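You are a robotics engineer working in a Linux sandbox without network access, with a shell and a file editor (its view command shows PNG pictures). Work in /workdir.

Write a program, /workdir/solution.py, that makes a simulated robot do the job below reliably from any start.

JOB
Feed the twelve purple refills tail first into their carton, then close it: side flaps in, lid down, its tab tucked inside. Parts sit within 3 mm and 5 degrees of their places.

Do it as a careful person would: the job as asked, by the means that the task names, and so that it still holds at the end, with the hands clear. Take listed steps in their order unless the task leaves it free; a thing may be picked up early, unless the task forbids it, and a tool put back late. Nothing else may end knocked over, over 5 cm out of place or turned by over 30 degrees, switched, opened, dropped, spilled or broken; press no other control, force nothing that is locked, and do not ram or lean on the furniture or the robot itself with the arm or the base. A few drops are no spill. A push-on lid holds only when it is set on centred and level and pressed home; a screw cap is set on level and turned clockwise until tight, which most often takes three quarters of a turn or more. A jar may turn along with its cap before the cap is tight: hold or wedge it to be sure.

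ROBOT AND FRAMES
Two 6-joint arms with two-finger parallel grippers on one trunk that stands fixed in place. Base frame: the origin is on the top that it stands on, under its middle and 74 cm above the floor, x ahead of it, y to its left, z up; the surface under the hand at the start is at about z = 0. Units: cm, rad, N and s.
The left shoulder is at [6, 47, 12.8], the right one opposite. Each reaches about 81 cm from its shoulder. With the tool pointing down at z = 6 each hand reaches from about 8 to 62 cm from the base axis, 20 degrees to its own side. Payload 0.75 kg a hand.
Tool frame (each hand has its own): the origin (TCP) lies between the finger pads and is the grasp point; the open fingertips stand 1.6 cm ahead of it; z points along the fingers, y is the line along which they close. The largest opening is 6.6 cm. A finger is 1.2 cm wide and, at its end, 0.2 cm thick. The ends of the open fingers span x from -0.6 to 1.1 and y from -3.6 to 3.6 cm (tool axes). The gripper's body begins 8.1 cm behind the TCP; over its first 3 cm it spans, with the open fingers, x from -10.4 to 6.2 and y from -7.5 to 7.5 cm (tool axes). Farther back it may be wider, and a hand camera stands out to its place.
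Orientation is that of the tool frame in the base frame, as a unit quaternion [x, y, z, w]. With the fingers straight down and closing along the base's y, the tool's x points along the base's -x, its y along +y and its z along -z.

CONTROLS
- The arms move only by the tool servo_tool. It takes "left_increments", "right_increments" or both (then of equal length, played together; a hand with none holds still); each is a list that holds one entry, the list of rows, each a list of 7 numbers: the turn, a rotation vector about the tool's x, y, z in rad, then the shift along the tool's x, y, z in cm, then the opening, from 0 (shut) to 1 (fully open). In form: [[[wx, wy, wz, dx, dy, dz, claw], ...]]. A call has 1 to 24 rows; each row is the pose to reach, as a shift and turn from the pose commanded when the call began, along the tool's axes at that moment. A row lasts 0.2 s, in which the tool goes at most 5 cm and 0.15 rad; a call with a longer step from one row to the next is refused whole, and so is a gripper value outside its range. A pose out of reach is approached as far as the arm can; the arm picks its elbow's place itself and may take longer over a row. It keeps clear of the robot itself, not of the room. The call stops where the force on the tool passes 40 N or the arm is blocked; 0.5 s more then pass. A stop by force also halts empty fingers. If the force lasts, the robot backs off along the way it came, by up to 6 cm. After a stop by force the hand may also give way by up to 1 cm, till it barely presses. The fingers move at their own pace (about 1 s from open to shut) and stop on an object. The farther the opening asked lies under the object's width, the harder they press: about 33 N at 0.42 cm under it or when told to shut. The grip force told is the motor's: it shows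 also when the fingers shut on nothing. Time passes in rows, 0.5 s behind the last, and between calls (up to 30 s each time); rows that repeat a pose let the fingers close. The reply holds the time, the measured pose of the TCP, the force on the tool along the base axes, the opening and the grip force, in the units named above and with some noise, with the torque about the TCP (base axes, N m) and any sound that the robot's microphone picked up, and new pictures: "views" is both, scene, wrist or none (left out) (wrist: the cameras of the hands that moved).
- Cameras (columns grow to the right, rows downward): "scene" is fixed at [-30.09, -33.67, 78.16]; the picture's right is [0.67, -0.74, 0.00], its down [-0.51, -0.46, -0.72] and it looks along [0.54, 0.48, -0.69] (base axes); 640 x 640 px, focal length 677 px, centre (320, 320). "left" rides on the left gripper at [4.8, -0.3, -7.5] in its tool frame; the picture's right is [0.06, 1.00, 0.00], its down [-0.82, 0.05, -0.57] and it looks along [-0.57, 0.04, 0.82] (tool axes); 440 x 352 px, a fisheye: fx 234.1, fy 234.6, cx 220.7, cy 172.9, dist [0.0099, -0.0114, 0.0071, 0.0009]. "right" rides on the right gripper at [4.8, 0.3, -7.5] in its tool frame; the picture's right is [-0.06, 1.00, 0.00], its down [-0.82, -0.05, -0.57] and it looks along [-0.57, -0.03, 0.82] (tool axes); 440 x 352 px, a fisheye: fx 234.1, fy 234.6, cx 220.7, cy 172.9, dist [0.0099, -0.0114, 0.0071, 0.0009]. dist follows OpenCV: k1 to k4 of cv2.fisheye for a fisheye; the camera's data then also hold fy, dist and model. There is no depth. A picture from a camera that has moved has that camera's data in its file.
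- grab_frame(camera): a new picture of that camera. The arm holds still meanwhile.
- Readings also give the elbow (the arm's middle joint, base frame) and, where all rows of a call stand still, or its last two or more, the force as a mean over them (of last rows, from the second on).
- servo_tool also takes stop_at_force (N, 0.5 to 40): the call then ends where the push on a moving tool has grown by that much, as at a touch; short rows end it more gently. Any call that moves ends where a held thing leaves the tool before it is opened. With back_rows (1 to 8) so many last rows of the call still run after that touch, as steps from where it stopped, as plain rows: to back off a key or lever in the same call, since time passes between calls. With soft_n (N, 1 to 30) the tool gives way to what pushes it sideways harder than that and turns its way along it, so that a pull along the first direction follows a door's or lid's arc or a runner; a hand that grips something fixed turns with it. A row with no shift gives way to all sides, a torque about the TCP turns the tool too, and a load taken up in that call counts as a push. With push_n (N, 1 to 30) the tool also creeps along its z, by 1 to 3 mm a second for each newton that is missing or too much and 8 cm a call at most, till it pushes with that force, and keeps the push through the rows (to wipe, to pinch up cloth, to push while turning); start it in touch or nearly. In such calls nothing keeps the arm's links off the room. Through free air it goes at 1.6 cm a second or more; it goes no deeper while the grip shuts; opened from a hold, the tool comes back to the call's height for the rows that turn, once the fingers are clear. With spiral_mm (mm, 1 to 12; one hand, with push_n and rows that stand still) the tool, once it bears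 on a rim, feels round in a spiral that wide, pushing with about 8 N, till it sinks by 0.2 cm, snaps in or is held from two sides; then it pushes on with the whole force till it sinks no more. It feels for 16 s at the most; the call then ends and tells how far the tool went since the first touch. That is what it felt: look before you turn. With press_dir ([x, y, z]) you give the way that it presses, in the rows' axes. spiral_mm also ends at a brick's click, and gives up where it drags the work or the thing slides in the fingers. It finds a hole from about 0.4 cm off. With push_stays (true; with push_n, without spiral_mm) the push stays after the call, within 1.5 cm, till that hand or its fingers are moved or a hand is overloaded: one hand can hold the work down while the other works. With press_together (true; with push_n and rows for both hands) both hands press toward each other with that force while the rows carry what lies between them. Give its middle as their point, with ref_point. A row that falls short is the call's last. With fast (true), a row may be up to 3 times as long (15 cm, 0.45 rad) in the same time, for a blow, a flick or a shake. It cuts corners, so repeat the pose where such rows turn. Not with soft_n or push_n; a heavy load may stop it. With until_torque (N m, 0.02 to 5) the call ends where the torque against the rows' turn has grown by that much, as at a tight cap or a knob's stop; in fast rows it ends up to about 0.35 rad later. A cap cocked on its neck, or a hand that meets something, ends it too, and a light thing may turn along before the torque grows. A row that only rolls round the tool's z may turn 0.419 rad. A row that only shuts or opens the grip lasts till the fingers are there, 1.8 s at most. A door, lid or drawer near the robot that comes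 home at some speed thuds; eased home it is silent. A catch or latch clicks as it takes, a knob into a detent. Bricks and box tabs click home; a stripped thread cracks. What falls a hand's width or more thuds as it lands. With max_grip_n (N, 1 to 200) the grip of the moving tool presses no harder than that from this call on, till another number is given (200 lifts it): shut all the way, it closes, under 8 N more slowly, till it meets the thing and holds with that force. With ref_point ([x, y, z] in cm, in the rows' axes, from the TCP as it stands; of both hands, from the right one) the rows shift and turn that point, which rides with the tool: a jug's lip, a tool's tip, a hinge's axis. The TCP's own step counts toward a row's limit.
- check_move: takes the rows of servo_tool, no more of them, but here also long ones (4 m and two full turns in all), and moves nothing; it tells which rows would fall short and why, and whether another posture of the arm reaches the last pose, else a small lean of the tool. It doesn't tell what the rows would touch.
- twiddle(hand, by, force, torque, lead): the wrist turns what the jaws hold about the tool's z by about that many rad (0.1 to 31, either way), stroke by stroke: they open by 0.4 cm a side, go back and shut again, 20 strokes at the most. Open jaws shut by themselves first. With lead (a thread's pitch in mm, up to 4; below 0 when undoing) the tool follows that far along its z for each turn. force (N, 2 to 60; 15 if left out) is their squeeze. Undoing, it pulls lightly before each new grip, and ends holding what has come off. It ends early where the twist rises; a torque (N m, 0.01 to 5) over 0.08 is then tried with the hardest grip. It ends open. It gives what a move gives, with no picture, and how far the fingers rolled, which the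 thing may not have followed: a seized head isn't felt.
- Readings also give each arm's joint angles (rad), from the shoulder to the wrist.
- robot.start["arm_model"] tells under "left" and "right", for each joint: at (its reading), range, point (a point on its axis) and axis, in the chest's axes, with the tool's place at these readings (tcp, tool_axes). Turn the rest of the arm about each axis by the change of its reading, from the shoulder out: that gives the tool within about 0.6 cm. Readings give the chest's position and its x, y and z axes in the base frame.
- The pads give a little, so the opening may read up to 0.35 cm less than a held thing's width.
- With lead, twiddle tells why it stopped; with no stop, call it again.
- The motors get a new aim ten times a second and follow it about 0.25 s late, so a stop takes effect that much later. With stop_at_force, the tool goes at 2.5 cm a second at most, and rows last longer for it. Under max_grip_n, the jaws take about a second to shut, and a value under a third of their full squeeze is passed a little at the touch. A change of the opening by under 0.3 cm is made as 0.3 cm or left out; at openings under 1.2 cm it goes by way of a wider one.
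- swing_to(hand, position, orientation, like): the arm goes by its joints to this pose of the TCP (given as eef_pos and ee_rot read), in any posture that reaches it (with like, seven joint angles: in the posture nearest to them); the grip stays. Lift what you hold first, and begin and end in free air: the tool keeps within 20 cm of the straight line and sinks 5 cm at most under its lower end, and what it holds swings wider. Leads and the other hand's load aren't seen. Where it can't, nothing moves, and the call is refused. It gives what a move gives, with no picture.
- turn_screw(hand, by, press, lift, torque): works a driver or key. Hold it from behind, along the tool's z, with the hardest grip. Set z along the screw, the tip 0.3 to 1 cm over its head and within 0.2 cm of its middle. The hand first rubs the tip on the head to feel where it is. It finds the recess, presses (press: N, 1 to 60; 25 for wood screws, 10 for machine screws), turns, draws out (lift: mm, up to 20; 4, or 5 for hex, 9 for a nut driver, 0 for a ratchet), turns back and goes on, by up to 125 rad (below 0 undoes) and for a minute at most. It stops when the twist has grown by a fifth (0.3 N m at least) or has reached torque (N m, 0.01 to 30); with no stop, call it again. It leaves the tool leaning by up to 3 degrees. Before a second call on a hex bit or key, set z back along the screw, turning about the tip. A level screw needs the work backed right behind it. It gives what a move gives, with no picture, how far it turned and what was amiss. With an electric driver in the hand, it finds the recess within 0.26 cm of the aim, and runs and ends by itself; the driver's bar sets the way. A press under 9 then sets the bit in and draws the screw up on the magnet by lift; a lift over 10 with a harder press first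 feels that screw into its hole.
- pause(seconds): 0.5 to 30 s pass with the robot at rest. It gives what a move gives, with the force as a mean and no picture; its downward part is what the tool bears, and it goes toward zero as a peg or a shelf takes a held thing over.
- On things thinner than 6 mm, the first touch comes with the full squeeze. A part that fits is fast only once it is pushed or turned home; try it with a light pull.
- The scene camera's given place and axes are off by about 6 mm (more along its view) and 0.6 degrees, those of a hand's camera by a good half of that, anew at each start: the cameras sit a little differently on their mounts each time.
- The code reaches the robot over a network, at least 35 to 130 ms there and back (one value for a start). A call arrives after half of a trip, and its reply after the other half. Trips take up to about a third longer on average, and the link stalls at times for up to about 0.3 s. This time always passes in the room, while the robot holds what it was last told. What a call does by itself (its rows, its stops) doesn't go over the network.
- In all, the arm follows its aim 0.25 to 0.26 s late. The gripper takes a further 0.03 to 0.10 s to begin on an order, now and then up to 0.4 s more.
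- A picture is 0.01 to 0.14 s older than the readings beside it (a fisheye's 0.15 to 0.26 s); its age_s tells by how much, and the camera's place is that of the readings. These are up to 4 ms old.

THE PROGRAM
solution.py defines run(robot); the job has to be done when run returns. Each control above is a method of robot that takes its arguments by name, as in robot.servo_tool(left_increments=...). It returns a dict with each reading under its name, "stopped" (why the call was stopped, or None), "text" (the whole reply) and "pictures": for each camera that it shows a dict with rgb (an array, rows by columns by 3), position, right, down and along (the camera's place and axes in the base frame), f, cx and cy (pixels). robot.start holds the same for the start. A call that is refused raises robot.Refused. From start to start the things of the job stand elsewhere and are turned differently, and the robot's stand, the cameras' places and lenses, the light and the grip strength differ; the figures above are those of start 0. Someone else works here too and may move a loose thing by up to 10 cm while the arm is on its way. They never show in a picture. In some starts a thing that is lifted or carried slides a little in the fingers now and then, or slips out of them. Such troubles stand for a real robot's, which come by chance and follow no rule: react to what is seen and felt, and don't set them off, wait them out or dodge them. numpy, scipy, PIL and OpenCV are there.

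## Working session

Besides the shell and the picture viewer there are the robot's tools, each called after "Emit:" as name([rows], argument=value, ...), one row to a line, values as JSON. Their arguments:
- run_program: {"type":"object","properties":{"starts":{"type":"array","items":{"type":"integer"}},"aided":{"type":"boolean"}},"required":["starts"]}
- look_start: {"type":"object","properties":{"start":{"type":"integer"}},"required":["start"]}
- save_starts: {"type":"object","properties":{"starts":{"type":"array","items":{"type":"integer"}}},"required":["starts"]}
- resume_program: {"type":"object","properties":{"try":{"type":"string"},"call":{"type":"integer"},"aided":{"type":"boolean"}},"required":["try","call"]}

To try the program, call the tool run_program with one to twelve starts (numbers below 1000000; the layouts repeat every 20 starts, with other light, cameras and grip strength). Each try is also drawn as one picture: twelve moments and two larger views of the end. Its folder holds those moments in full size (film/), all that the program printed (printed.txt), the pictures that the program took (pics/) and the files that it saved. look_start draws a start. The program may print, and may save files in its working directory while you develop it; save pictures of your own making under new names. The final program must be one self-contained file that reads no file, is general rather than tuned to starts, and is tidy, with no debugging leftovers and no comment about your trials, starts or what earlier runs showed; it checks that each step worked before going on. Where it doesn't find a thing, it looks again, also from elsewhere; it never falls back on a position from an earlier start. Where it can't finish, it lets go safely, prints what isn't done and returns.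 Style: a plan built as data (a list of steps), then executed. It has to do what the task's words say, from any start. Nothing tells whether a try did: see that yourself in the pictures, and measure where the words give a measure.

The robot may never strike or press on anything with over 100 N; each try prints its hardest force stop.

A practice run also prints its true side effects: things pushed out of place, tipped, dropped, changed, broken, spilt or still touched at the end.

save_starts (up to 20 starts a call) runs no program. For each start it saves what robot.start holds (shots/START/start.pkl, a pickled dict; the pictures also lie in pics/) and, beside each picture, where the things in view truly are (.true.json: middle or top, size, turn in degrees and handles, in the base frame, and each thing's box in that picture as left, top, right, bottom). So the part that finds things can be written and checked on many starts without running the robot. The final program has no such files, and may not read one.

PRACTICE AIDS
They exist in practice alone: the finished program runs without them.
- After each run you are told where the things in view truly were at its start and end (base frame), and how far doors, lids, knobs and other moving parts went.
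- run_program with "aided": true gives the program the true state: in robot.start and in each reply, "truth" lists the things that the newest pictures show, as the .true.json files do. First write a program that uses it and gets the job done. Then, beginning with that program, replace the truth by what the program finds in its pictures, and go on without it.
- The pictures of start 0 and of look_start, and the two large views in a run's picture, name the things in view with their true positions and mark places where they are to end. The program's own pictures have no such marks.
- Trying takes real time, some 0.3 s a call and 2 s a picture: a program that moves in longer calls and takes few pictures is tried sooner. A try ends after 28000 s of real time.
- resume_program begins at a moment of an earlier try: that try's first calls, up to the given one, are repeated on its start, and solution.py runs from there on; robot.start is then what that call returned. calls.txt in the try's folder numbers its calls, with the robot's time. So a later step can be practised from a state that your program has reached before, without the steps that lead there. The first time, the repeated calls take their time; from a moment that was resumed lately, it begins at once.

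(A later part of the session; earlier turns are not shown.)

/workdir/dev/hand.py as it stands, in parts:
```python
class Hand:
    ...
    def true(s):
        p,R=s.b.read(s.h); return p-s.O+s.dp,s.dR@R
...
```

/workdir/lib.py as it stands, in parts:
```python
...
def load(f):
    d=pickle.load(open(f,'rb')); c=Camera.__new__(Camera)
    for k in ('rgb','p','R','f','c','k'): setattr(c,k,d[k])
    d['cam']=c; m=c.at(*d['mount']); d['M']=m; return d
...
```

View /workdir/runs/118_start5002/film.png

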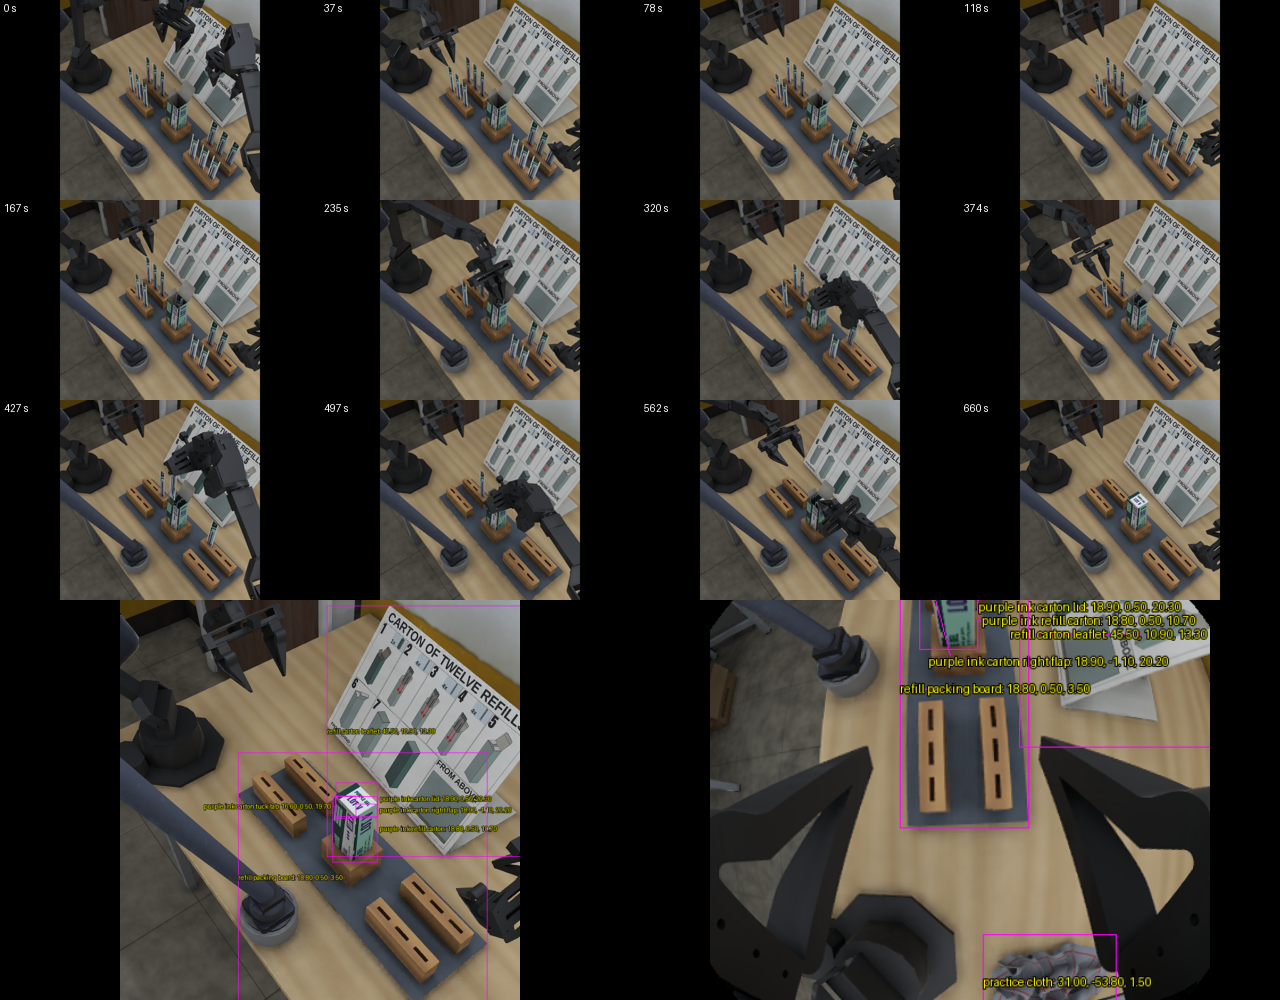

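```bash
cd /workdir && cat src/b_board.py | head -120; ls *.md *.txt 2>/dev/null; ls *.py | head -80
```

```text
# ---------------------------------------------------------------- the work board

RIM, HALF_X = 20.1, 2.27                   # the carton's mouth
LID, TAB = 4.1, 1.3                        # lengths from the creases
LENGTH = 18.0                              # of a refill
RACK, SLOT_FOOT = 6.02, 1.3                # a rack's top, and the floor of its slots
SLOTS = [(x, side * y) for y in (22.5, 18.0, 13.5) for x in (-4.0, 4.0) for side in (1, -1)]

# The mat, the carton's holder and the four racks, as pairs of opposite corners.
BLOCKS = np.array([((-8.37, -26.86, 0.829), (8.37, 26.86, 0.83)),
                   ((-3.83, -4.22, 0.83), (3.83, 4.22, 6.97))]
                  + [((x - 1.62, y - 7.21, 0.83), (x + 1.62, y + 7.21, RACK))
                     for x in (-4, 4) for y in (-18, 18)])
CARTON = [((-2.5, -2.85, 6), (2.5, 2.85, 20.2)), ((-2.1, -3.7, 20), (2.3, 3.7, 22)),
          ((2, -2.8, 20), (3.4, 2.8, 22.5)), ((3, -2.8, 21.5), (5.3, 2.8, 25))]
EDGE_NOISE = 1.5                           # px, allowing for errors that neighbours share
EDGE_BIAS = 0.48                           # px by which wood bleeds into the mat


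def block_edges(step):
    """Points along all edges of the blocks, their directions and their blocks' numbers."""
    rows = []
    for i, (low, high) in enumerate(BLOCKS):
        for a in range(3):
            u, v = (a + 1) % 3, (a + 2) % 3
            n = max(1, int((high[a] - low[a]) / step))
            for pu in (low[u], high[u]):
                for pv in (low[v], high[v]):
                    part = np.zeros((n, 7))
                    part[:, a] = low[a] + (high[a] - low[a]) * (np.arange(n) + 0.5) / n
                    part[:, u], part[:, v], part[:, 3 + a], part[:, 6] = pu, pv, 1, i
                    rows.append(part)
    rows = np.concatenate(rows)
    return rows[:, :3], rows[:, 3:6], rows[:, 6].astype(int)


EDGES = block_edges(0.6)


def first_hit(origin, rays, boxes):
    """The number of the box that each ray meets first (-1: none), and the distance."""
    d = np.where(abs(rays) < 1e-9, 1e-9, rays)[:, None, :]
    a, b = (boxes[None, :, 0] - origin) / d, (boxes[None, :, 1] - origin) / d
    near, far = np.minimum(a, b).max(-1), np.maximum(a, b).min(-1)
    t = np.where((near < far) & (near > 0), near, 1e3)
    return np.where(t.min(1) < 1e3, t.argmin(1), -1), t.min(1)


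def solids(slots):
    """The blocks and all that stands on them and may hide them."""
    refills = [((x - 0.3, y - 1.45, 6), (x + 0.3, y + 1.45, 19.4)) for x, y in slots]
    return np.concatenate([BLOCKS, np.array(CARTON + refills, float)])


def outline(camera, slots, free):
    """Edge points at which wood borders on the mat in this view, with normals toward the wood."""
    points, tangents, block = EDGES
    low, high = BLOCKS[block, 0], BLOCKS[block, 1]
    facing = ((points <= low + 1e-6) & (camera.p < low)) | ((points >= high - 1e-6) & (camera.p > high))
    uv, n, scale = camera.normals(points, tangents)
    keep = np.where(block == 0, points[:, 2] >= high[:, 2] - 1e-6, facing.sum(1) == 1)
    keep &= ((points - camera.p) @ camera.R[:, 2] > 1) & (scale > 0.6)
    keep &= ((uv > 4) & (uv < np.array(free.shape[::-1]) - 5)).all(1) & (sample(free, uv) > 0.5)
    points, uv, n, block, facing = points[keep], uv[keep], n[keep], block[keep], facing[keep]
    ahead, behind = (first_hit(camera.p, camera.rays(uv + s * n), solids(slots))[0] for s in (2.5, -2.5))
    keep = (ahead == 0) != (behind == 0)
    keep &= np.where(ahead == 0, behind, ahead) == np.where(block == 0, -1, block)
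    n = n * np.where(ahead == 0, -1, 1)[:, None]
    inward = camera.rays(uv + 2 * n)
    beside = camera.p + inward * first_hit(camera.p, inward, BLOCKS)[1][:, None]
    keep &= (block == 0) | ((abs(beside - points) * facing).sum(1) < 0.01)
    return points[keep], uv[keep], n[keep]


def contrast(image, free, uv, normals, gap):
    """Mean rise of the image across many candidate outlines at once."""
    def pick(source, q):
        return source[np.clip(q[..., 1] + 0.5, 0, source.shape[0] - 1).astype(int),
                      np.clip(q[..., 0] + 0.5, 0, source.shape[1] - 1).astype(int)]
    rise = pick(image, uv + gap * normals) - pick(image, uv - gap * normals)
    limit = 0.5 * np.ptp(np.percentile(image, [10, 90]))
    return (np.clip(rise, -limit, limit) * pick(free, uv)).mean(-1)


def aim(camera, slots, free, span):
    """Turns the camera, by up to span degrees about each axis, onto the board's outline."""
    points, uv, n = (a[::2] for a in outline(camera, slots, np.ones_like(free)))
    if len(points) < 20:
        return camera
    steps = np.radians(np.arange(-span, span + 0.01, 1.0))
    grid = np.array([(a, b, c) for a in steps for b in steps for c in steps[::2]])
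    flow = np.stack([(camera.nudged(np.r_[0, 0, 0, camera.R @ e * 0.02]).project(points) - uv) / 0.02
                     for e in np.eye(3)], -1)
    score = contrast(blurred(warmth(camera.rgb), 1.5), free, uv + np.einsum("nij,gj->gni", flow, grid), n, 3)
    return camera.nudged(np.r_[0, 0, 0, camera.R @ grid[score.argmax()]])


def fit_board(camera, slots, free, prior, stiffness):
    """The camera laid onto the outline, the share of it that matches, and how firmly it holds."""
    image = warmth(camera.rgb)
    for reach in (8, 5, 3, 2, 2, 2):
        points, uv, n = outline(camera, slots, free)
        if len(points) < 40:
            return camera, 0.0, None
        offset, rise = steepest_rise(image, uv, n, reach)
        good = rise > max(2.0, 0.25 * np.percentile(rise, 75))
        strain = np.r_[camera.p - prior.p, turn_of(camera.R @ prior.R.T)]
        slopes = camera.slopes(points[good], n[good])
        step, rest = robust_step(slopes, offset[good] - EDGE_BIAS, max(0.5, reach / 4), stiffness, strain)
        camera = camera.nudged(step)
    slopes = slopes[abs(rest) < 0.7]
    return camera, len(slopes) / len(points), slopes.T @ slopes


def find_board(camera, slots, known=None):
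    """The scene camera placed in the board's frame, or None. Known is where it was placed last."""
    free = np.ones(camera.rgb.shape[:2], np.float32)
    image = blurred(warmth(camera.rgb), 2.5)
    middle = np.array([24.0, 0, 0])
ba.py
cy.py
dump.py
fc.py
final_v1.py
final_v2.py
fl.py
fs.py
ft.py
fu.py
hs.py
ik.py
lib.py
mont.py
ob2.py
obs.py
ov.py
pv.py
show.py
sim1.py
solution.py
sw.py
sx.py
sy.py
t1.py
t10.py
t11.py
t12.py
t13.py
t14.py
t15.py
t16.py
t17.py
t18.py
t19.py
t2.py
t20.py
t21.py
t22.py
t23.py
t24.py
t25.py
t26.py
t27.py
t28.py
t29.py
t3.py
t30.py
t31.py
t32.py
t33.py
t34.py
t35.py
t36.py
t37.py
t38.py
t39.py
t4.py
t40.py
t41.py
t42.py
t43.py
t44.py
t45.py
t46.py
t47.py
t48.py
t49.py
t5.py
t50.py
t51.py
t52.py
t53.py
t54.py
t55.py
t6.py
t7.py
t8.py
t9.py
tl.py
```

```bash
cd /workdir && cat src/c_arm.py; cat src/z_dbg.py | head -150
```

```text
# ---------------------------------------------------------------- the arms

OPENING = 6.6
# A finger's outline as its hand's camera sees it, wide open, in the tool frame.
FINGER = np.array([[1.852, 5.299, -3.171], [0.858, 3.332, 1.637], [-0.105, 3.286, 1.532], [-2.067, 3.772, -4.5]])
TIP = np.array([-0.1, 0, 1.55])            # the lowest corner of the shut fingers
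POSTURE = [0.8, -0.4, 0, 2.0, 0.5, 0.9, 2.3]
DEAD_BAND = np.array([4, 8, 5.5, 3.5, 3.5, 3.5]) * 1e-3   # rad that a joint trails its aim by friction
SAG = 1.0                  # by which a hand hangs under its aim


class Trouble(Exception):
    """A step could not be done."""


class Dropped(Trouble):
    """The refill has left the fingers."""


def fit_fingers(given, brightness):
    """A hand camera laid onto the outline of its open fingers, and the share of the worse one that matches."""
    points, tangents = [], []
    for side in (1, -1):
        corners = FINGER * [1, side, 1]
        for i, (first, last, count) in enumerate([(0.05, 0.92, 14), (0.25, 0.75, 5), (0.04, 0.95, 24)]):
            edge = corners[i + 1] - corners[i]
            points += [corners[i] + t * edge for t in np.linspace(first, last, count)]
            tangents += [side * unit(edge)] * count
    points, tangents = np.array(points), np.array(tangents)
    stiffness = np.diag(1 / np.array([0.9, 0.9, 1.2, 0.0105, 0.0105, 0.0105]) ** 2)
    strain = np.zeros(6)
    for reach in (20, 12, 6, 3, 2):
        camera = given.nudged(strain)
        uv, n, _ = camera.normals(points, tangents)
        offset, rise = steepest_rise(np.sqrt(brightness), uv, n, reach)
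        good = rise > 0.3 * np.median(rise)
        step, rest = robust_step(camera.slopes(points[good], n[good]), offset[good],
                                 max(0.5, reach / 5), stiffness, strain)
        strain = strain + step
    good[good] = abs(rest) < 0.7
    return given.nudged(strain), good.reshape(2, -1).mean(1).min()


def past_fingers(mount, width):
    """1 where a hand's camera sees past its own fingers, else 0."""
    height, breadth = mount.rgb.shape[:2]
    free = np.ones((height, breadth), np.uint8)
    for side, far in ((1, breadth + 50), (-1, -50)):
        a, b, c, d = (FINGER - [0, (OPENING - width) / 2, 0]) * [1, side, 1]
        uv = mount.project([a, (a + b) / 2, b, c, d, d + 0.45 * (d - c)])
        corners = np.vstack([[far, uv[0, 1] - 12], uv[0] - [0, 10], uv[1:],
                             [uv[-1, 0], height + 50], [far, height + 50]])
        cv2.fillPoly(free, [np.round(corners).astype(np.int32)], 0)
    return cv2.erode(free, np.ones((9, 9), np.uint8)).astype(np.float32)


class Offsets:
    """How far a hand truly is from its readings (a shift and a turn, base frame).

    This is a smooth function of the hand's pose, learnt from all its pictures as a Gaussian
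    process. The board may drift meanwhile; its age counts how far it may have done so.
    """

    SPREAD = np.diag(np.array([1.2, 1.2, 1.2, 0.05, 0.05, 0.05]) ** 2)
    DRIFT = np.diag(np.array([0.01, 0.01, 0, 0, 0, 0.0002]) ** 2)

    def __init__(self):
        self.seen, self.firmness, self.pull = np.zeros((0, 13)), [], []
        self.weights, self.gain = np.zeros(0), np.zeros((0, 0))

    @staticmethod
    def key(p, R, age):
        return np.r_[p / 40, R.ravel() / 1.8, age][None]

    def kernel(self, a, b):
        d = cdist(a[:, :12], b[:, :12])
        smooth = 1 + np.exp(-d * d / 2) + 0.003 * np.exp(-3 * d)
        return np.kron(smooth, self.SPREAD) + np.kron(np.minimum.outer(a[:, 12], b[:, 12]), self.DRIFT)

    def mean(self, key):
        return self.kernel(key, self.seen) @ self.weights

    def doubt(self, key):
        k = self.kernel(key, self.seen)
        return self.kernel(key, key) - k @ self.gain @ k.T

    def learn(self, key, offset, firmness):
        """Takes in the offset that a picture gave when weighed against what was known."""
        self.pull.append(firmness @ offset + np.linalg.solve(self.doubt(key), offset - self.mean(key)))
        self.firmness.append(firmness)
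        self.seen = np.vstack([self.seen, key])
        firm = block_diag(*self.firmness)
        inverse = np.linalg.inv(np.eye(len(firm)) + firm @ self.kernel(self.seen, self.seen))
        self.weights, self.gain = inverse @ np.concatenate(self.pull), inverse @ firm


class Arm:
    """One arm, steered in the board's frame. Its camera tells how far the readings are off."""

    def __init__(self, cell, name):
        self.cell, self.name = cell, name
        self.side = 1 if name == "left" else -1
        start = cell.robot.start
        self.model = {key: np.array(value) for key, value in start["arm_model"][name].items()}
        camera, (p, R) = Camera(start["pictures"][name]), self.reading()
        self.given = self.mount = camera.at(R.T @ (camera.p - p), R.T @ camera.R)
        self.brightest = blurred(camera.rgb).mean(2)
        self.offsets = Offsets()
        self.aim, self.slack, self.opening = self.reading(), np.zeros(6), OPENING
        self.meant = None          # where the last move led, had nothing held the tool back
        self.load = None

    def reading(self):
        state = self.cell.state
        return (np.array(state[self.name + "_eef_pos"], float),
                Rotation.from_quat(state[self.name + "_ee_rot"]).as_matrix())

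    def width(self):
        return self.cell.state[self.name + "_grip_width"]

    def joints(self):
        return np.array(self.cell.state[self.name + "_joint angles"], float)

    def pose(self):
        """Where the tool truly is on the board."""
        p, R = self.reading()
        offset = self.offsets.mean(Offsets.key(p, R, self.cell.age))
        return self.cell.axes.T @ (p + offset[:3] - self.cell.origin), self.cell.axes.T @ turn(offset[3:]) @ R

    def as_read(self, p, R):
        """What the readings are where the tool truly is at this pose on the board."""
        true = read = self.cell.origin + self.cell.axes @ p, self.cell.axes @ R
        for _ in range(3):
            offset = self.offsets.mean(Offsets.key(*read, self.cell.age))
            read = true[0] - offset[:3], turn(-offset[3:]) @ true[1]
        return read

    def tilted(self, tilt, roll=0.0):
        """Fingers closing along x, leaning by tilt toward this arm, their ends swung to +x by roll."""
        s, c = np.sin(np.radians(tilt)), np.cos(np.radians(tilt))
        return turn([0, -np.radians(roll), 0]) @ axes([0, -self.side * s, -c], [0, -self.side * c, s])

    def jacobian(self, joints):
        model, R, t, lines = self.model, np.eye(3), np.zeros(3), []
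        for axis, point, angle in zip(model["axis"], model["point"], joints - model["at"]):
            lines.append((R @ axis, R @ point + t))
            step = turn(axis * angle)
            t, R = t + R @ (point - step @ point), R @ step
        tcp = R @ model["tcp"] + t
        return np.array([np.r_[np.cross(a, tcp - o), a] for a, o in lines if a.any()]).T

    def aims(self, start, way, speed, least=1):
        """Aims that lead the tool from start (as read) along the way, each joint's friction allowed for."""
        joints = self.joints()
        driven = self.model["axis"].any(1)
        p, R = start
        lead, lead_turn, slack = self.aim[0] - p, self.aim[1] @ R.T, self.slack
        for goal, goal_R in (self.as_read(*pose) for pose in way):
            step = np.r_[goal - p, turn_of(goal_R @ R.T)]
            count = max(least, int(max(np.linalg.norm(step[:3]) / speed, np.linalg.norm(step[3:]) / 0.1)) + 1)
            for _ in range(count):
                p, R = p + step[:3] / count, turn(step[3:] / count) @ R
                J = self.jacobian(joints)
                change = np.linalg.lstsq(J, step / count, rcond=1e-4)[0]
                joints[driven] += change
                slack = np.where(abs(change) * count > 0.001, DEAD_BAND * np.sign(change), slack)
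                extra = J @ (slack - self.slack)
                yield p + lead + extra[:3], turn(extra[3:]) @ lead_turn @ R, slack

    def play(self, aims, openings=None, **options):
        """Sends the aims, with an opening in cm for each; False where card sliding off a finger cut that short."""
        steps = list(zip(aims, openings or [self.opening] * len(aims)))
        for i in range(0, len(steps), 24):
            p0, R0 = self.aim
            part = steps[i:i + 24]
            rows = [np.r_[turn_of(R0.T @ R), R0.T @ (p - p0), opening / OPENING].tolist() for (p, R, _), opening in part]
            stopped = self.cell.call("servo_tool", **{self.name + "_increments": [rows]}, **options)["stopped"]
            (p, R, self.slack), self.opening = part[-1]
            self.aim = self.reading() if stopped else (p, R)
            if stopped:
                self.meant = self.pose()
                if "held thing" not in stopped:
                    raise Trouble(stopped)
                if self.load is not None:
                    raise Dropped("the refill has slipped out")
                arm = self.cell.arms["left" if "left hand" in stopped else "right"]
                arm.aim = p, R = arm.reading()
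                arm.play([(p + [0, 0, SAG], R, arm.slack)] * 2)
                return False
        return True

    def move(self, *way, speed=2.5, opening=None, **options):
        """Goes through the poses (position, axes) at speed cm a row."""
        if opening is not None:
            self.opening = opening
        aims = list(self.aims(self.reading(), way, speed))
        self.meant = way[-1]
        if not self.play(aims + aims[-1:], **options):
            self.move(way[-1], speed=speed)

    def glide(self, pose, opening=0.0, pressing=False, **options):
        """Goes slowly to the pose, the opening in step. A pressing tool does not make up for its lag."""
        aims = list(self.aims(self.as_read(*self.meant) if pressing else self.reading(), [pose], 1.0, 6))
        openings = np.linspace(self.opening, opening, len(aims) + 1)[1:].tolist()
        self.meant = pose
        if not self.play(aims + aims[-1:], openings + [opening], **options):
            self.move(pose, speed=0.5)

    def miss(self, pose):
        """How far the tool is from the pose, in cm, a turn counted at 15 cm from it."""
        p, R = self.pose()
        return max(np.linalg.norm(p - pose[0]), 15 * np.linalg.norm(turn_of(pose[1] @ R.T)))

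    def settle(self, pose, within=0.12, tries=3):
        for _ in range(tries):
            if self.miss(pose) < within:
                break
            self.move(pose, speed=1.5)
        self.meant = pose

    def creep(self, point, goal):
        """Edges a point of the tool frame to an x and y by shoulder and elbow, which slip least."""
        for _ in range(16):
            p, R = self.pose()
            gap = goal - (p + R @ point)[:2]
            if abs(gap).max() < 0.07:
                break
            J = self.jacobian(self.joints())[:, [0, 2]]
            motion = self.cell.axes.T @ (J[:3] + np.cross(J[3:].T, self.reading()[1] @ point).T)
            change = np.linalg.solve(motion[:2], gap)
            change = np.where(abs(change) > 0.001, np.clip(change, -0.003, 0.003), 0)
            slack = self.slack.copy()
            slack[[0, 2]] = np.where(change, DEAD_BAND[[0, 2]] * np.sign(change), slack[[0, 2]])
            step = J @ (change + 0.3 * (slack - self.slack)[[0, 2]])
            self.play([(self.aim[0] + step[:3], turn(step[3:]) @ self.aim[1], slack)] * 2)

    def grip(self, opening, rows=4, **options):
        self.opening = opening
        self.play([(*self.aim, self.slack)] * rows, **options)

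    def swing(self, pose):
        p, R = self.as_read(*pose)
        self.cell.call("swing_to", hand=self.name, position=p.tolist(), like=POSTURE,
                       orientation=Rotation.from_matrix(R).as_quat().tolist())
        self.cell.call("pause", seconds=1)
        self.aim, self.slack = (p, R), np.zeros(6)

    def calibrate(self):
        """Finds how the camera sits on the hand. Only the fingers stay dark in all pictures."""
        self.brightest = np.maximum(self.brightest, blurred(self.camera().rgb).mean(2))
        self.mount, match = fit_fingers(self.given, self.brightest)
        if match < 0.7:
            raise Trouble(f"the {self.name} hand's camera does not make out its fingers")

    def camera(self):
        """A new picture, placed on the board by the readings."""
        p, R = self.pose()
        return Camera(self.cell.picture(self.name)).at(p + R @ self.mount.p, R @ self.mount.R)

    def locate(self):
        """Corrects the readings by a picture of the board; returns the camera, or None."""
        cell, guess = self.cell, self.camera()
        p, R = self.reading()
        key, free = Offsets.key(p, R, cell.age), past_fingers(self.mount, self.width())
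        to_nudge = np.kron(np.eye(2), cell.axes.T)
        to_nudge[:3, 3:] = cell.axes.T @ np.cross(np.eye(3), R @ self.mount.p).T
        doubt = to_nudge @ self.offsets.doubt(key) @ to_nudge.T
        span = min(9, int(np.degrees(3 * np.sqrt(doubt.diagonal()[3:].max()))))
        start = aim(guess, cell.slots, free, span) if span > 1 else guess
        camera, match, firmness = fit_board(start, cell.slots, free, guess, EDGE_NOISE ** 2 * np.linalg.inv(doubt))
        if match < 0.6:
            return None
        true_R = cell.axes @ camera.R @ self.mount.R.T
        offset = np.r_[cell.origin + cell.axes @ camera.p - true_R @ self.mount.p - p, turn_of(true_R @ R.T)]
        self.offsets.learn(key, offset, to_nudge.T @ firmness @ to_nudge / EDGE_NOISE ** 2)
        cell.age += 1
        return camera

    def look(self):
        """Like locate, for places where the hand must not go on unless it has seen the board."""
        camera = self.locate() or self.locate()
        if camera is None:
            raise Trouble(f"the {self.name} hand's camera does not find the board")
        return camera


class Cell:
    """The robot, its newest readings and what is known of the board."""

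    def __init__(self, robot):
        self.robot, self.state = robot, dict(robot.start)
        self.origin, self.axes, self.view = np.zeros(3), np.eye(3), None
        self.slots, self.age = list(SLOTS), 0
        self.arms = {name: Arm(self, name) for name in ("left", "right")}

    def call(self, control, **arguments):
        reply = getattr(self.robot, control)(**arguments)
        self.state.update(reply)
        return reply

    def picture(self, camera):
        return self.call("grab_frame", camera=camera)["pictures"][camera]

    def survey(self):
        """A new scene picture placed in the board's frame, which follows the board where that has moved."""
        camera, known = Camera(self.picture("scene")), self.view
        view = find_board(camera, self.slots, known)
        if view is None:
            return known and camera.at(known.p, known.R)
        ends = np.array([[0, 22, 6], [0, -22, 6]])
        moved = known is not None and abs(view.project(ends) - known.project(ends)).max() > 2.5
        if known is None or moved:
            self.view, (self.origin, self.axes) = view, board_frame(camera, view)
        if moved:
            self.age += 2500
            raise Trouble("the board has moved")
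        return view

# ---- development hooks
import pickle,sys,zlib,base64
np.set_printoptions(precision=2,suppress=True,linewidth=170)
class D: n=0; truth=None; O=None; cell=None; step=''; S=None; first=0; last=99; keep=False; trace=True
def log(name,*a): print(*a,file=open(name+'.txt','a'))
_call=Cell.call
def call(self,control,**a):
    r=_call(self,control,**a); D.n+=1; D.cell=self
    if D.O is None and self.robot.start.get('truth'):
        for t in self.robot.start['truth']:
            if t['name'].endswith('lid'): D.O=np.array([18.8,t['pivot'][1],0])
    if r.get('truth') and control=='grab_frame': D.truth=r['truth']
    if r.get('stopped') and not ('tuck' in D.step and 'held thing' in r['stopped']): print(f'[{D.n}] STOP',D.step,r['stopped'][:70])
    extra=[l for l in r.get('text','').split('\n') if not l.startswith(('clock','left_','right_','chest','left joints','right joints'))]
    if extra and control!='grab_frame': log('extra',D.n,D.step,extra)
    return r
Cell.call=call
def keep(arm,cam,tag):
    pickle.dump(dict(rgb=cam.rgb,p=cam.p,R=cam.R,f=cam.f,c=cam.c,k=cam.k,arm=arm.name,pose=arm.pose(),mount=(arm.mount.p,arm.mount.R),truth=D.truth,O=D.O,slots=list(arm.cell.slots)),open(f'{D.n:04d}_{arm.name[0]}_{tag}.pkl','wb'))
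_locate=Arm.locate
def locate(self):
    p0,R0=self.pose(); cam=_locate(self); p,R=self.pose()
    log('locate',f'[{D.n}] {self.name[0]} {D.step}','LOST' if cam is None else '',p,'jump',p-p0,np.degrees(turn_of(R@R0.T)).round(1))
    return cam
Arm.locate=locate
_above=view_from_above
def view_from_above(arm):
    cam=_above(arm); keep(arm,cam,'top'); log('close',D.n,'TOP %.1f'%lid_angle(cam),flap_shows(cam,1),flap_shows(cam,-1),parts()); return cam
def tips(a):
    p,R=a.pose(); c=R[:,1]*np.sign(R[0,1]); w=a.width()
    return 'F%s B%s w%.2f %.0fN'%((p+R@TIP-c*w/2)[[0,2]]-[0,RIM],(p+R@TIP+c*w/2)[[0,2]]-[0,RIM],w,a.cell.state[a.name+'_gripper_force']) if w>.3 else 'T%s'%((p+R@TIP)-[0,0,RIM])
def parts():
    if not D.truth: return ''
    d={t['name'][18:]:t for t in D.truth if 'now' in t}
    return ' '.join('%s %g'%(k[:3],v['now']) for k,v in sorted(d.items()))+(' %s'%(np.array(d['lid']['pivot'])-D.O).round(1)[:2] if 'lid' in d else '')
def inside():
    if not D.truth: return ''
    T=[(*(t['centre']-D.O),t['tilt']) for t in D.truth if 'refill' in t['name'] and 'carton' not in t['name'] and abs(t['centre'][1]-D.O[1])<4 and 'board' not in t['name']]
    return ' '.join('(%.1f %.1f|%g%s)'%(t[0],t[1],t[3],' HIGH%.1f'%t[2] if t[2]>10.7 else '') for t in sorted(T,key=lambda t:(t[1]>0,-t[0])))
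_glide=Arm.glide
def glide(self,*a,**k):
    ok=_glide(self,*a,**k)
    if D.trace and D.O is not None: self.cell.picture('scene')
    log('close',D.n,self.name[0],sys._getframe(1).f_code.co_name,tips(self),parts()); return ok
Arm.glide=glide
_grip=Arm.grip
def grip(self,*a,**k):
    ok=_grip(self,*a,**k)
    if 'tuck' in D.step and sys._getframe(1).f_code.co_name=='sink_tab':
        if D.trace and D.O is not None: self.cell.picture('scene')
        log('close',D.n,self.name[0],'loosen',tips(self),parts())
    return ok
Arm.grip=grip
_settle=Arm.settle
def settle(self,*a,**k):
    _settle(self,*a,**k)
    if 'tuck' in D.step and sys._getframe(1).f_code.co_name in('hold_lid','pinch_tab') and self.pose()[0][2]<23.5:
        if D.trace and D.O is not None: self.cell.picture('scene')
        log('close',D.n,self.name[0],'settled',tips(self),parts(),'est %.1f'%lid_under(self.cell.arms['right']))
Arm.settle=settle
_swing_of=swing_of
def swing_of(*a):
    r=_swing_of(*a); log('log',D.n,'swing',r if r is None else round(np.degrees(r),1)); return r
def held(load,tag):
    if not D.truth: return
    tail,up=load.where(); mid=tail+9*up
    T=[(np.array(t['centre'])-D.O,t['tilt']) for t in D.truth if t['name']=='purple ink refill']
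    c,tilt=min(T,key=lambda t:np.linalg.norm(t[0]-mid))
    log('held',D.n,D.step,load.arm.name[0],tag,c-mid,tilt,'w %.2f %.0fN'%(load.arm.width(),load.arm.cell.state[load.arm.name+'_gripper_force']))
_inspect=Load.inspect
def inspect(self,view):
    held(self,'mouth'); return _inspect(self,view)
Load.inspect=inspect
_creep=Arm.creep
def creep(self,*a):
    if self.load: held(self.load,'low')
    return _creep(self,*a)
Arm.creep=creep
def state_of(cell,number):
    cam=lambda c:{k:v for k,v in c.__dict__.items() if k!='rgb'}
    d=dict(cell=dict({k:v for k,v in cell.__dict__.items() if k not in('robot','state','arms')},view=cam(cell.view)),O=D.O,n=D.n,number=number,arms={h:dict({k:v for k,v in a.__dict__.items() if k not in('cell','mount','offsets','given','brightest')},
        mount=cam(a.mount),offsets=(a.offsets.seen,a.offsets.firmness,a.offsets.pull)) for h,a in cell.arms.items()})
    print('STATE',D.n,repr(base64.b85encode(zlib.compress(pickle.dumps(d)))),file=open(f'state_{number}_{D.n}.txt','w'))
def restore(robot,S):
    S=pickle.loads(zlib.decompress(base64.b85decode(S)))
    def cam(d): m=Camera.__new__(Camera); m.__dict__.update(d); m.rgb=np.zeros((352,440,3),np.uint8); return m
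    cell=Cell.__new__(Cell); cell.robot=robot; cell.state=dict(robot.start); cell.__dict__.update(S['cell']); cell.view=cam(cell.view); cell.arms={}
    if 'left_eef_pos' not in robot.start: cell.state.update(robot.pause(seconds=.5))
    D.n=S['n']; D.O=S['O']; D.first=S['number']
    for h,s in S['arms'].items():
        a=Arm.__new__(Arm); a.cell=cell; s=dict(s); a.mount=cam(s.pop('mount')); a.offsets=o=Offsets(); o.seen,o.firmness,o.pull=s.pop('offsets'); a.__dict__.update(s); cell.arms[h]=a
        firm=block_diag(*o.firmness); inv=np.linalg.inv(np.eye(len(firm))+firm@o.kernel(o.seen,o.seen)); o.weights,o.gain=inv@np.concatenate(o.pull),inv@firm
    return cell
_carry=carry_out
def carry_out(cell,step):
    number=PLAN.index(step)+D.first; D.step=step.words
    if number in (4,): state_of(cell,number)
    ok=_carry(cell,step)
    if 4<=number: log('log',D.n,step.words,inside())
    return ok
_run=run
def run(robot):
    global Cell
    if D.S:
        cell=restore(robot,D.S); Cell=lambda robot:cell; del PLAN[:D.first]
    _run(robot); print(parts())
_enter=enter
def enter(load,x,y):
    _move=Arm.move; zs=[]
    def move(self,*a,**k): _move(self,*a,**k); zs.append(round(load.where()[0][2],1))
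    Arm.move=move
    try: _enter(load,x,y)
    finally: Arm.move=_move; log('carry',D.step,load.arm.name[0],*zs)
```

```bash
cd /workdir && ls -t *.png | head -40; cat src/y_fill.py; cat src/e82.py; ls src
```

```text
# ---- fill study hooks
import json
_let_go=let_go
def dump(tag):
    if D.truth: log('truth',json.dumps(dict(tag=tag,n=D.n,O=D.O.tolist(),truth=D.truth)))
def let_go(arm,*a,**k):
    arm.cell.picture(arm.name); p,R=arm.pose(); tail,up=arm.load.where() if arm.load else (p*0,p*0)
    log('release',D.step,arm.name[0],tail,np.degrees(up[:2])); dump('held '+D.step)
    _let_go(arm,*a,**k); dump(D.step)
def close_up(cell,attempt):
    arm=cell.arms['left']
    for y,z in ((-1,27),(0.5,24.5)):
        arm.move(steep(arm,-0.5,y,z+1.5),opening=5.3); arm.move(steep(arm,-0.5,y,z),speed=1); cell.call('pause',seconds=1)
        keep(arm,arm.look(),'fill'); dump('end')
    arm.move(steep(arm,0,0,27),steep(arm,0,12,27))
def fill_only():
    PLAN[16:]=[Step('look',close_up,(),1)]
def fill_and_close():
    PLAN.insert(16,Step('look',close_up,(),1))
GRASP=19.5
def pick(arm):
    slot = next((slot for slot in arm.cell.slots if slot[1] * arm.side > 0), None)
    x, y = slot[0], abs(slot[1])
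    over, head = steep(arm, x, y + 0.7, 22.3), steep(arm, x, y + 0.7, GRASP)
    arm.move(steep(arm, x, y, 26), over, opening=2.6)
    arm.cell.survey()
    arm.look()
    arm.settle(over, 0.3, 1)
    arm.move(head, speed=1.2)
    arm.settle(head, 0.15, 2)
    arm.look()
    arm.grip(0, 5)
    arm.load = Load(arm, slot)
    p, R = arm.pose()
    arm.load.depth = SLOT_FOOT+LENGTH-(p+R@TIP)[2]
    arm.cell.slots.remove(slot)
    arm.move((p + [0, 0, 6], R), speed=1.2)
def led(arm,pose):
    p,R=arm.as_read(*pose); lead=np.mean(arm.leads[-5:],0)
    return p+lead[:3],turn(lead[3:])@R
Goal=namedtuple('Goal','x y z lean')
def way(load,g):
    arm=load.arm; out=-arm.side
    goal=np.array([g.x+BIAS[arm.name],g.y*out+BIASY[arm.name],g.z]); room=np.clip(g.x+1.85,.1,.8)
    return goal,lambda t,u,back=0:load.pose(goal+[-room*t-back,-.25*out*max(0,u-.3)/.7,4.5*u],g.lean)
def error(load,g):
    goal,at=way(load,g); return load.where()[0]-goal,np.degrees(turn_of(load.arm.pose()[1]@at(0,0)[1].T))
def stroke(load,g,prev):
    arm=load.arm; goal,at=way(load,g); slack=DEAD_BAND*[-1,1,1,1,-1,-1]
    rows=[]
    if prev is not None:
        was=way(load,prev)[1]; rows=[was(0,0,.35),was(.2,.3,.35),was(.7,.7,.35)]
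        a,b=was(1,1,.3)[0],at(1,1)[0]; k=2+int(abs(a-b)[1]/.25)
        rows+=[(a+(b-a)*(i+1)/k,at(1,1)[1]) for i in range(k)]+[at(1,1)]*2
    rows+=[at(t,t) for t in (.8,.6,.4,.2,0,0,0)]
    arm.play([(*led(arm,r),slack) for r in rows])
    p,R=arm.reading(); arm.leads.append(np.r_[arm.aim[0]-p,turn_of(arm.aim[1]@R.T)])
def note(load,g,tag):
    arm=load.arm; arm.locate(); dump('stroke %s'%D.step[12:]); tail,up=load.where(); e,off=error(load,g)
    log('creep',D.step[12:],arm.name[0],tag,way(load,g)[0],e+[0,0,0],off,tail+9*up,'max 0')
    log('ob',D.n,'  held',leans())
def lower(load,n):
    arm=load.arm; out=-arm.side; mouth=load.where()[0]; g=goal_of(n,load); prev=None
    first=not hasattr(arm,'leads'); trial=Goal(-.6,.8,4,0)
    top=way(load,trial if first else g)[1](1,1); end=top[0]+top[1]@load.tail
    for z in (15,11,end[2]):
        arm.move(load.pose([*(end+(mouth-end)*(z-end[2])/12)[:2],z],g.lean*(z<8)*(not first)),speed=1)
        log('all',D.step[12:],'down',load.where()[0],np.degrees(load.where()[1][:2]))
    if first:
        p,R=arm.reading(); arm.leads=[np.r_[arm.aim[0]-p,turn_of(arm.aim[1]@R.T)]]
        for i in range(3): stroke(load,trial,prev); arm.leads=arm.leads[i==0:]; prev=trial
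        arm.locate()
    for i in range(20):
        stroke(load,g,prev); prev=g
        for look in (0,1):
            e,off=error(load,g)
            bad=max(abs(e[1])/.06,abs(e[2])/.15,abs(off).max()/.4,abs(off[1])/.2,abs(e[0])/.06)
            good=bad<1+.1*i
            if look or not (good or i==0): break
            note(load,g,'go%d'%i)
        log('all',D.step[12:],arm.name[0],i,e,off)
        if good: break
def _lg(arm, tight):
    load=arm.load; arm.load = None; before=arm.pose()
    arm.grip(0.4,5)
    p, R = arm.pose(); log('all','   opened',p-before[0],np.degrees(turn_of(R@before[1].T)),arm.width(),'tip',p+R@TIP,'depth %.2f'%load.depth)
    arm.cell.picture(arm.name); log('ob',D.n,'  open',leans())
    arm.move((p + [0, 0, 1.6], R), speed=.4); log('all','   lifted',arm.pose()[0]-p)
    arm.move(steep(arm, -.3, 0, 24),speed=1)
    arm.move(steep(arm, -.3, 0, 26.5),opening=5.3)
    keep(arm,arm.locate() or arm.camera(),'fill'); log('ob',D.n,D.step[12:],leans(),parts()[-12:])
    arm.move(steep(arm, 0, 12, 27))
_let_go=_lg
def feed(cell, attempt, hand, n):
    arm = cell.arms[hand]; other,=[a for a in cell.arms.values() if a is not arm]
    if abs(other.pose()[0][1]) < 22: park(other)
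    if arm.load is None: pick(arm)
    enter(arm.load, np.clip(XS[n]-.8,-1.75,-.3), -0.8 * arm.side)
    lower(arm.load, n)
    let_go(arm, False)
BIAS={'left':-.02,'right':.07}; BIASY={'left':.06,'right':-.06}
XS=[1.84-.332*k for k in range(12)]
def goal_of(n,load):
    top=18-load.depth   # from the tail to the fingertip
    return Goal(XS[n],1.16,(20.9 if n<2 else 20.6 if n>9 else 20.1)-top,0.1)
PLAN[4:16]=[Step(f"feed refill {n + 1}", feed, (('left','right')[n%2], n), 3) for n in range(12)]
def put_back(arm): pass
def rods():
    T=[(*(np.array(t['centre'])-D.O),t['tilt']) for t in D.truth if t['name']=='purple ink refill']
    return sorted([r for r in T if abs(r[1])<4],key=lambda r:-r[0])
def leans():
    S=rods()
    return ' | '.join(' '.join('%.1f%s'%(r[0],'' if r[3]==90 else '/%d'%abs(90-r[3])) for r in S if r[1]*s>0) for s in (-1,1))
D.trace=False
def carry_out(cell,step,_c=carry_out):
    if step.words in('look',): state_of(cell,PLAN.index(step)+D.first)
    return _c(cell,step)
fill_only()
a_geo.py
b_board.py
c_arm.py
closure_ok.txt
d_job.py
e10.py
e11.py
e12.py
e13.py
e14.py
e15.py
e16.py
e17.py
e18.py
e19.py
e20.py
e21.py
e22.py
e23.py
e24.py
e25.py
e26.py
e27.py
e28.py
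e29.py
e30.py
e31.py
e32.py
e33.py
e34.py
e35.py
e36.py
e37.py
e38.py
e39.py
e40.py
e41.py
e42.py
e43.py
e44.py
e45.py
e46.py
e47.py
e48.py
e49.py
e5.py
e50.py
e51.py
e52.py
e53.py
e54.py
e55.py
e56.py
e57.py
e58.py
e59.py
e60.py
e61.py
e62.py
e62a.py
e63.py
e64.py
e65.py
e66.py
e67.py
e68.py
e69.py
e7.py
e70.py
e71.py
e72.py
e73.py
e74.py
e75.py
e76.py
e77.py
e78.py
e79.py
e8.py
e80.py
e81.py
e82.py
e9.py
s_state.py
y_close.py
y_fill.py
y_ob.py
z_dbg.pyls: cannot access '*.png': No such file or directory
```

View /workdir/start0/pics/000_scene.png

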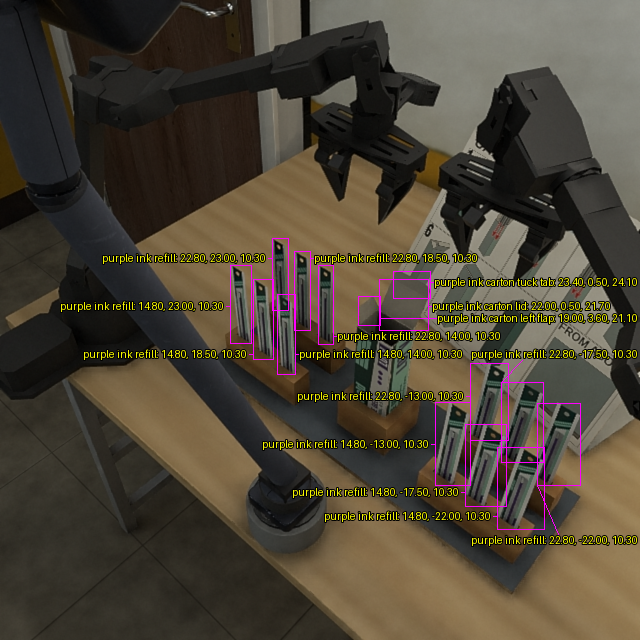

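```bash
cd /workdir && ls; ls shots | head -3; ls shots/0; python3 - <<'E'
import json,glob
f=glob.glob('shots/0/**/*scene*.true.json',recursive=True)[0]
d=json.load(open(f))
L=d if isinstance(d,list) else d.get('things',d)
for t in L[:1]+L[-4:]: print(t)
E
find . -name '*.png' -not -path './runs/*' -not -path './shots/*' | xargs ls -t | head -60
```

```text
__pycache__
ba.pkl
ba.py
cl.sh
cy.py
dev
dump.py
fc.py
final_v1.py
final_v2.py
fl.py
fs.py
ft.py
fu.py
hs.py
ik.py
lib.py
mk.sh
mont.py
ob2.py
obs.py
ov.py
pics
pv.py
runs
shots
show.py
sim1.py
solution.py
src
src_old1
src_old2
src_old3
st.sh
start0
sw.py
sx.py
sy.py
t1.py
t10.py
t11.py
t12.py
t13.py
t14.py
t15.py
t16.py
t17.py
t18.py
t19.py
t2.py
t20.py
t21.py
t22.py
t23.py
t24.py
t25.py
t26.py
t27.py
t28.py
t29.py
t3.py
t30.py
t31.py
t32.py
t33.py
t34.py
t35.py
t36.py
t37.py
t38.py
t39.py
t4.py
t40.py
t41.py
t42.py
t43.py
t44.py
t45.py
t46.py
t47.py
t48.py
t49.py
t5.py
t50.py
t51.py
t52.py
t53.py
t54.py
t55.py
t6.py
t7.py
t8.py
t9.py
tl.py
tv.py
v
0
1
10
pics
start.pkl
{'name': 'purple ink refill', 'centre': [14.8, 14.0, 10.3], 'size': [18.0, 2.7, 0.4], 'yaw': 180.0, 'tilt': 90, 'foot_top_z': [1.3, 19.3], 'box': [277, 294, 295, 374]}
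{'name': 'purple ink carton tuck tab', 'centre': [23.4, 0.5, 24.1], 'handles': [[23.6, 0.5, 24.6]], 'moves': 'turns', 'axis': [0.0, -1.0, 0.0], 'pivot': [23.2, 0.5, 23.5], 'now': 12.0, 'shut_open': [100.0, 0.0], 'box': [393, 271, 430, 298]}
{'name': 'purple ink carton lid', 'centre': [22.0, 0.5, 21.7], 'handles': [[23.1, 0.5, 23.3]], 'moves': 'turns', 'axis': [0.0, 1.0, 0.0], 'pivot': [20.9, 0.5, 20.1], 'now': 122.0, 'shut_open': [0.0, 150.0], 'box': [379, 279, 428, 330]}
{'name': 'purple ink carton right flap', 'centre': [19.0, -2.7, 21.0], 'handles': [[18.8, -3.1, 21.7]], 'moves': 'turns', 'axis': [1.0, 0.0, 0.0], 'pivot': [18.8, -2.2, 20.1], 'now': 118.0, 'shut_open': [0.0, 140.0]}
{'name': 'purple ink carton left flap', 'centre': [19.0, 3.6, 21.1], 'handles': [[18.8, 3.9, 21.7]], 'moves': 'turns', 'axis': [-1.0, 0.0, 0.0], 'pivot': [18.8, 3.2, 20.1], 'now': 112.0, 'shut_open': [0.0, 140.0], 'box': [358, 296, 380, 325]}
./v/tw.png
./v/a.png
./v/a1.png
./v/b.png
./start0/pics/000_left.png
./start0/pics/000_right.png
./start0/pics/000_scene.png
```

```bash
cd /workdir && ls v dev pics | head -30; python3 - <<'E'
import cv2,glob
fs=sorted(glob.glob('runs/118_start5002/film/*'))
print(fs)
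im=cv2.imread(fs[-1]); print(im.shape)
E
ls runs/118_start5002/pics | head -20; ls runs/118_start5002/pics | wc -l; cat sim1.py | head -60; python3 -c "import mujoco" 
```

```text
dev:
arm.py
base.py
e1.py
e2.py
e3.py
e4.py
e6.py
fit.py
hand.py

pics:

v:
a.png
a1.png
b.png
frames.pkl
rect.pkl
sheet.pkl
tw.png
['runs/118_start5002/film/00_0s.png', 'runs/118_start5002/film/01_37s.png', 'runs/118_start5002/film/02_78s.png', 'runs/118_start5002/film/03_118s.png', 'runs/118_start5002/film/04_167s.png', 'runs/118_start5002/film/05_235s.png', 'runs/118_start5002/film/06_320s.png', 'runs/118_start5002/film/07_374s.png', 'runs/118_start5002/film/08_427s.png', 'runs/118_start5002/film/09_497s.png', 'runs/118_start5002/film/10_562s.png', 'runs/118_start5002/film/11_660s.png']
(400, 640, 3)
000_left.json
000_left.png
000_right.json
000_right.png
000_scene.json
000_scene.png
001_scene.json
001_scene.png
007_left.json
007_left.png
008_left.json
008_left.png
010_left.json
010_left.png
014_right.json
014_right.png
015_right.json
015_right.png
017_right.json
017_right.png
232
import numpy as np,sys
from scipy.optimize import isotonic_regression
rng=np.random.default_rng(0)
L=18.;G=981*1.5/L
def project(h,v,half,wall):
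    # inelastic contacts along a chain, h descending
    for _ in range(6):
        for s in (0,1):
            a,b=h[:,s:-1:2],h[:,s+1::2]; pen=np.maximum(0,half-(a-b)); a+=pen/2; b-=pen/2
        h[:,0]=np.minimum(h[:,0],wall); h[:,-1]=np.maximum(h[:,-1],-wall)
def settle(h,v,t,half,wall,alpha,tc,lift,T=1.6,dt=0.002):
    for _ in range(int(T/dt)):
        th=(h-t)/L; a=G*L*(th-alpha*np.clip((th+2*tc*v/L)/lift,-1,1))
        v=v+a*dt; n=h+v*dt; project(n,v,half,wall); v=(n-h)/dt; h=n
    return h
def touching(h,half,wall,s):
    g=h if s>0 else -h[:,::-1]
    m=np.cumprod(np.c_[g[:,:1]>wall-0.01,(g[:,:-1]-g[:,1:])<half+0.01],1)
    return m if s>0 else m[:,::-1]
def trial(pitch,bias,tc,vs,n=200,N=6,th=0.39,alpha=1.25,kicks=16):
    t=bias+pitch*(2.5-np.arange(N))+rng.normal(0,.06,(n,N)); h=np.tile(2.07-th*np.arange(N),(n,1)).astype(float); out=[]
    h=settle(h,h*0,t,th,2.07,np.radians(alpha),tc,np.radians(.3),.5)
    for k in range(kicks):
        s=1 if k%2==0 else -1
        v=-s*touching(h,th,2.07,s)*vs(k,n)[:,None]
        h=settle(h,v,t,th,2.07,np.radians(alpha),tc,np.radians(.3))
        out.append((abs(h-t).max(1)<.2).mean())
    return out
if __name__=='__main__':
  for pitch in (.65,.6,.56):
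    for tc in (.005,.01,.02):
        print('pitch',pitch,'tc',tc,end=' : ')
        for v0 in (5,6,7,8,9,10):
            o=trial(pitch,0,tc,lambda k,n:v0*(1+rng.normal(0,.12,n)),n=100)
            print('v%g %.2f/%.2f'%(v0,o[0],o[-1]),end='  ')
        print(flush=True)
```

View /workdir/v/tw.png

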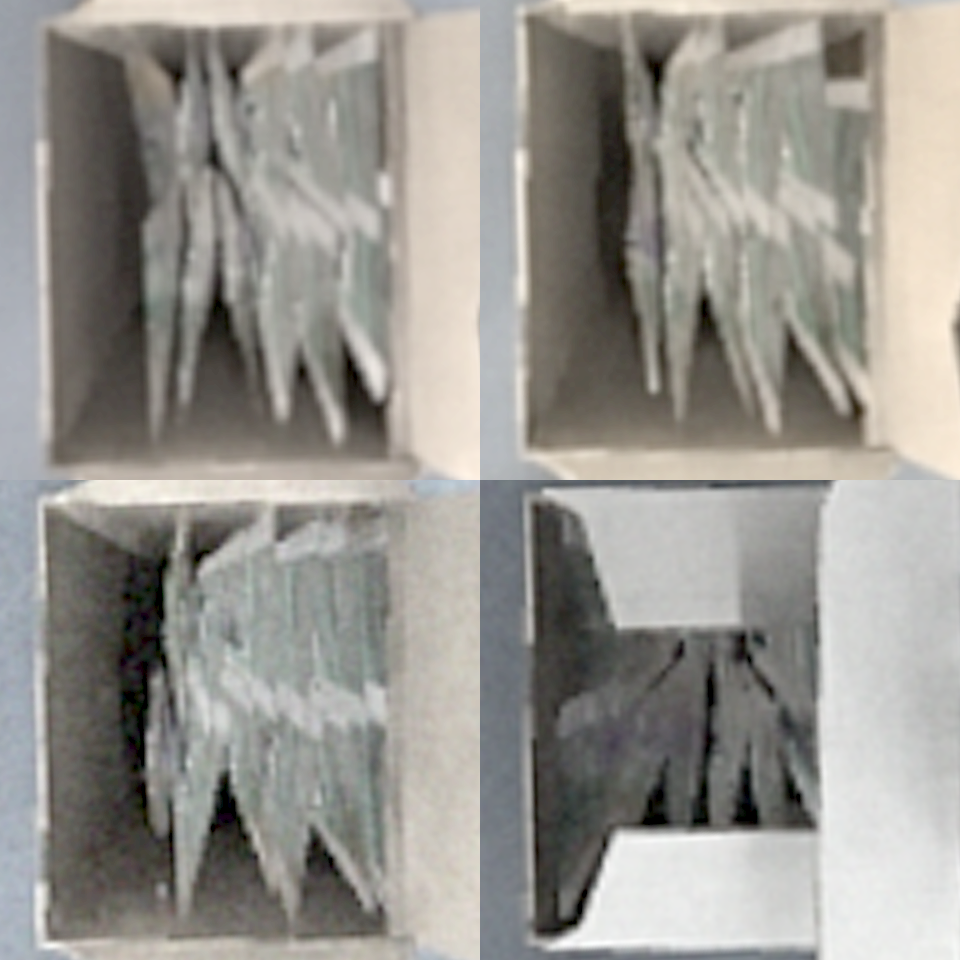

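```bash
cd /workdir && python3 - <<'E'
import pickle,numpy as np
for n in ('frames','rect','sheet'):
    d=pickle.load(open(f'v/{n}.pkl','rb'))
    print(n,type(d),len(d))
    try:
        x=d[0] if not isinstance(d,dict) else next(iter(d.items()))
        print('  ',type(x), [ (type(y),getattr(y,'shape',None)) for y in x] if isinstance(x,(list,tuple)) else (x.keys() if isinstance(x,dict) else getattr(x,'shape',x)))
    except Exception as e: print(e)
E
grep -l "rect.pkl\|sheet.pkl" *.py; ls -la v
```

```text
frames <class 'list'> 9
   <class 'numpy.ndarray'> (3, 3)
rect <class 'list'> 9
   <class 'numpy.ndarray'> (1360, 3040, 3)
sheet <class 'list'> 9
   <class 'numpy.ndarray'> (1550, 850, 3)
t14.py
t15.py
t41.py
total 148044
drwxr-xr-x  2 agent agent      4096 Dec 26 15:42 .
drwxr-xr-x 13 agent agent      4096 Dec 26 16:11 ..
-rw-r--r--  1 agent agent   1633118 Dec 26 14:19 a.png
-rw-r--r--  1 agent agent   1645636 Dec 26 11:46 a1.png
-rw-r--r--  1 agent agent     22012 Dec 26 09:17 b.png
-rw-r--r--  1 agent agent      1058 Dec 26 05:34 frames.pkl
-rw-r--r--  1 agent agent 111629354 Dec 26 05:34 rect.pkl
-rw-r--r--  1 agent agent  35573054 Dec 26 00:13 sheet.pkl
-rw-r--r--  1 agent agent   1072373 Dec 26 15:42 tw.png
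```

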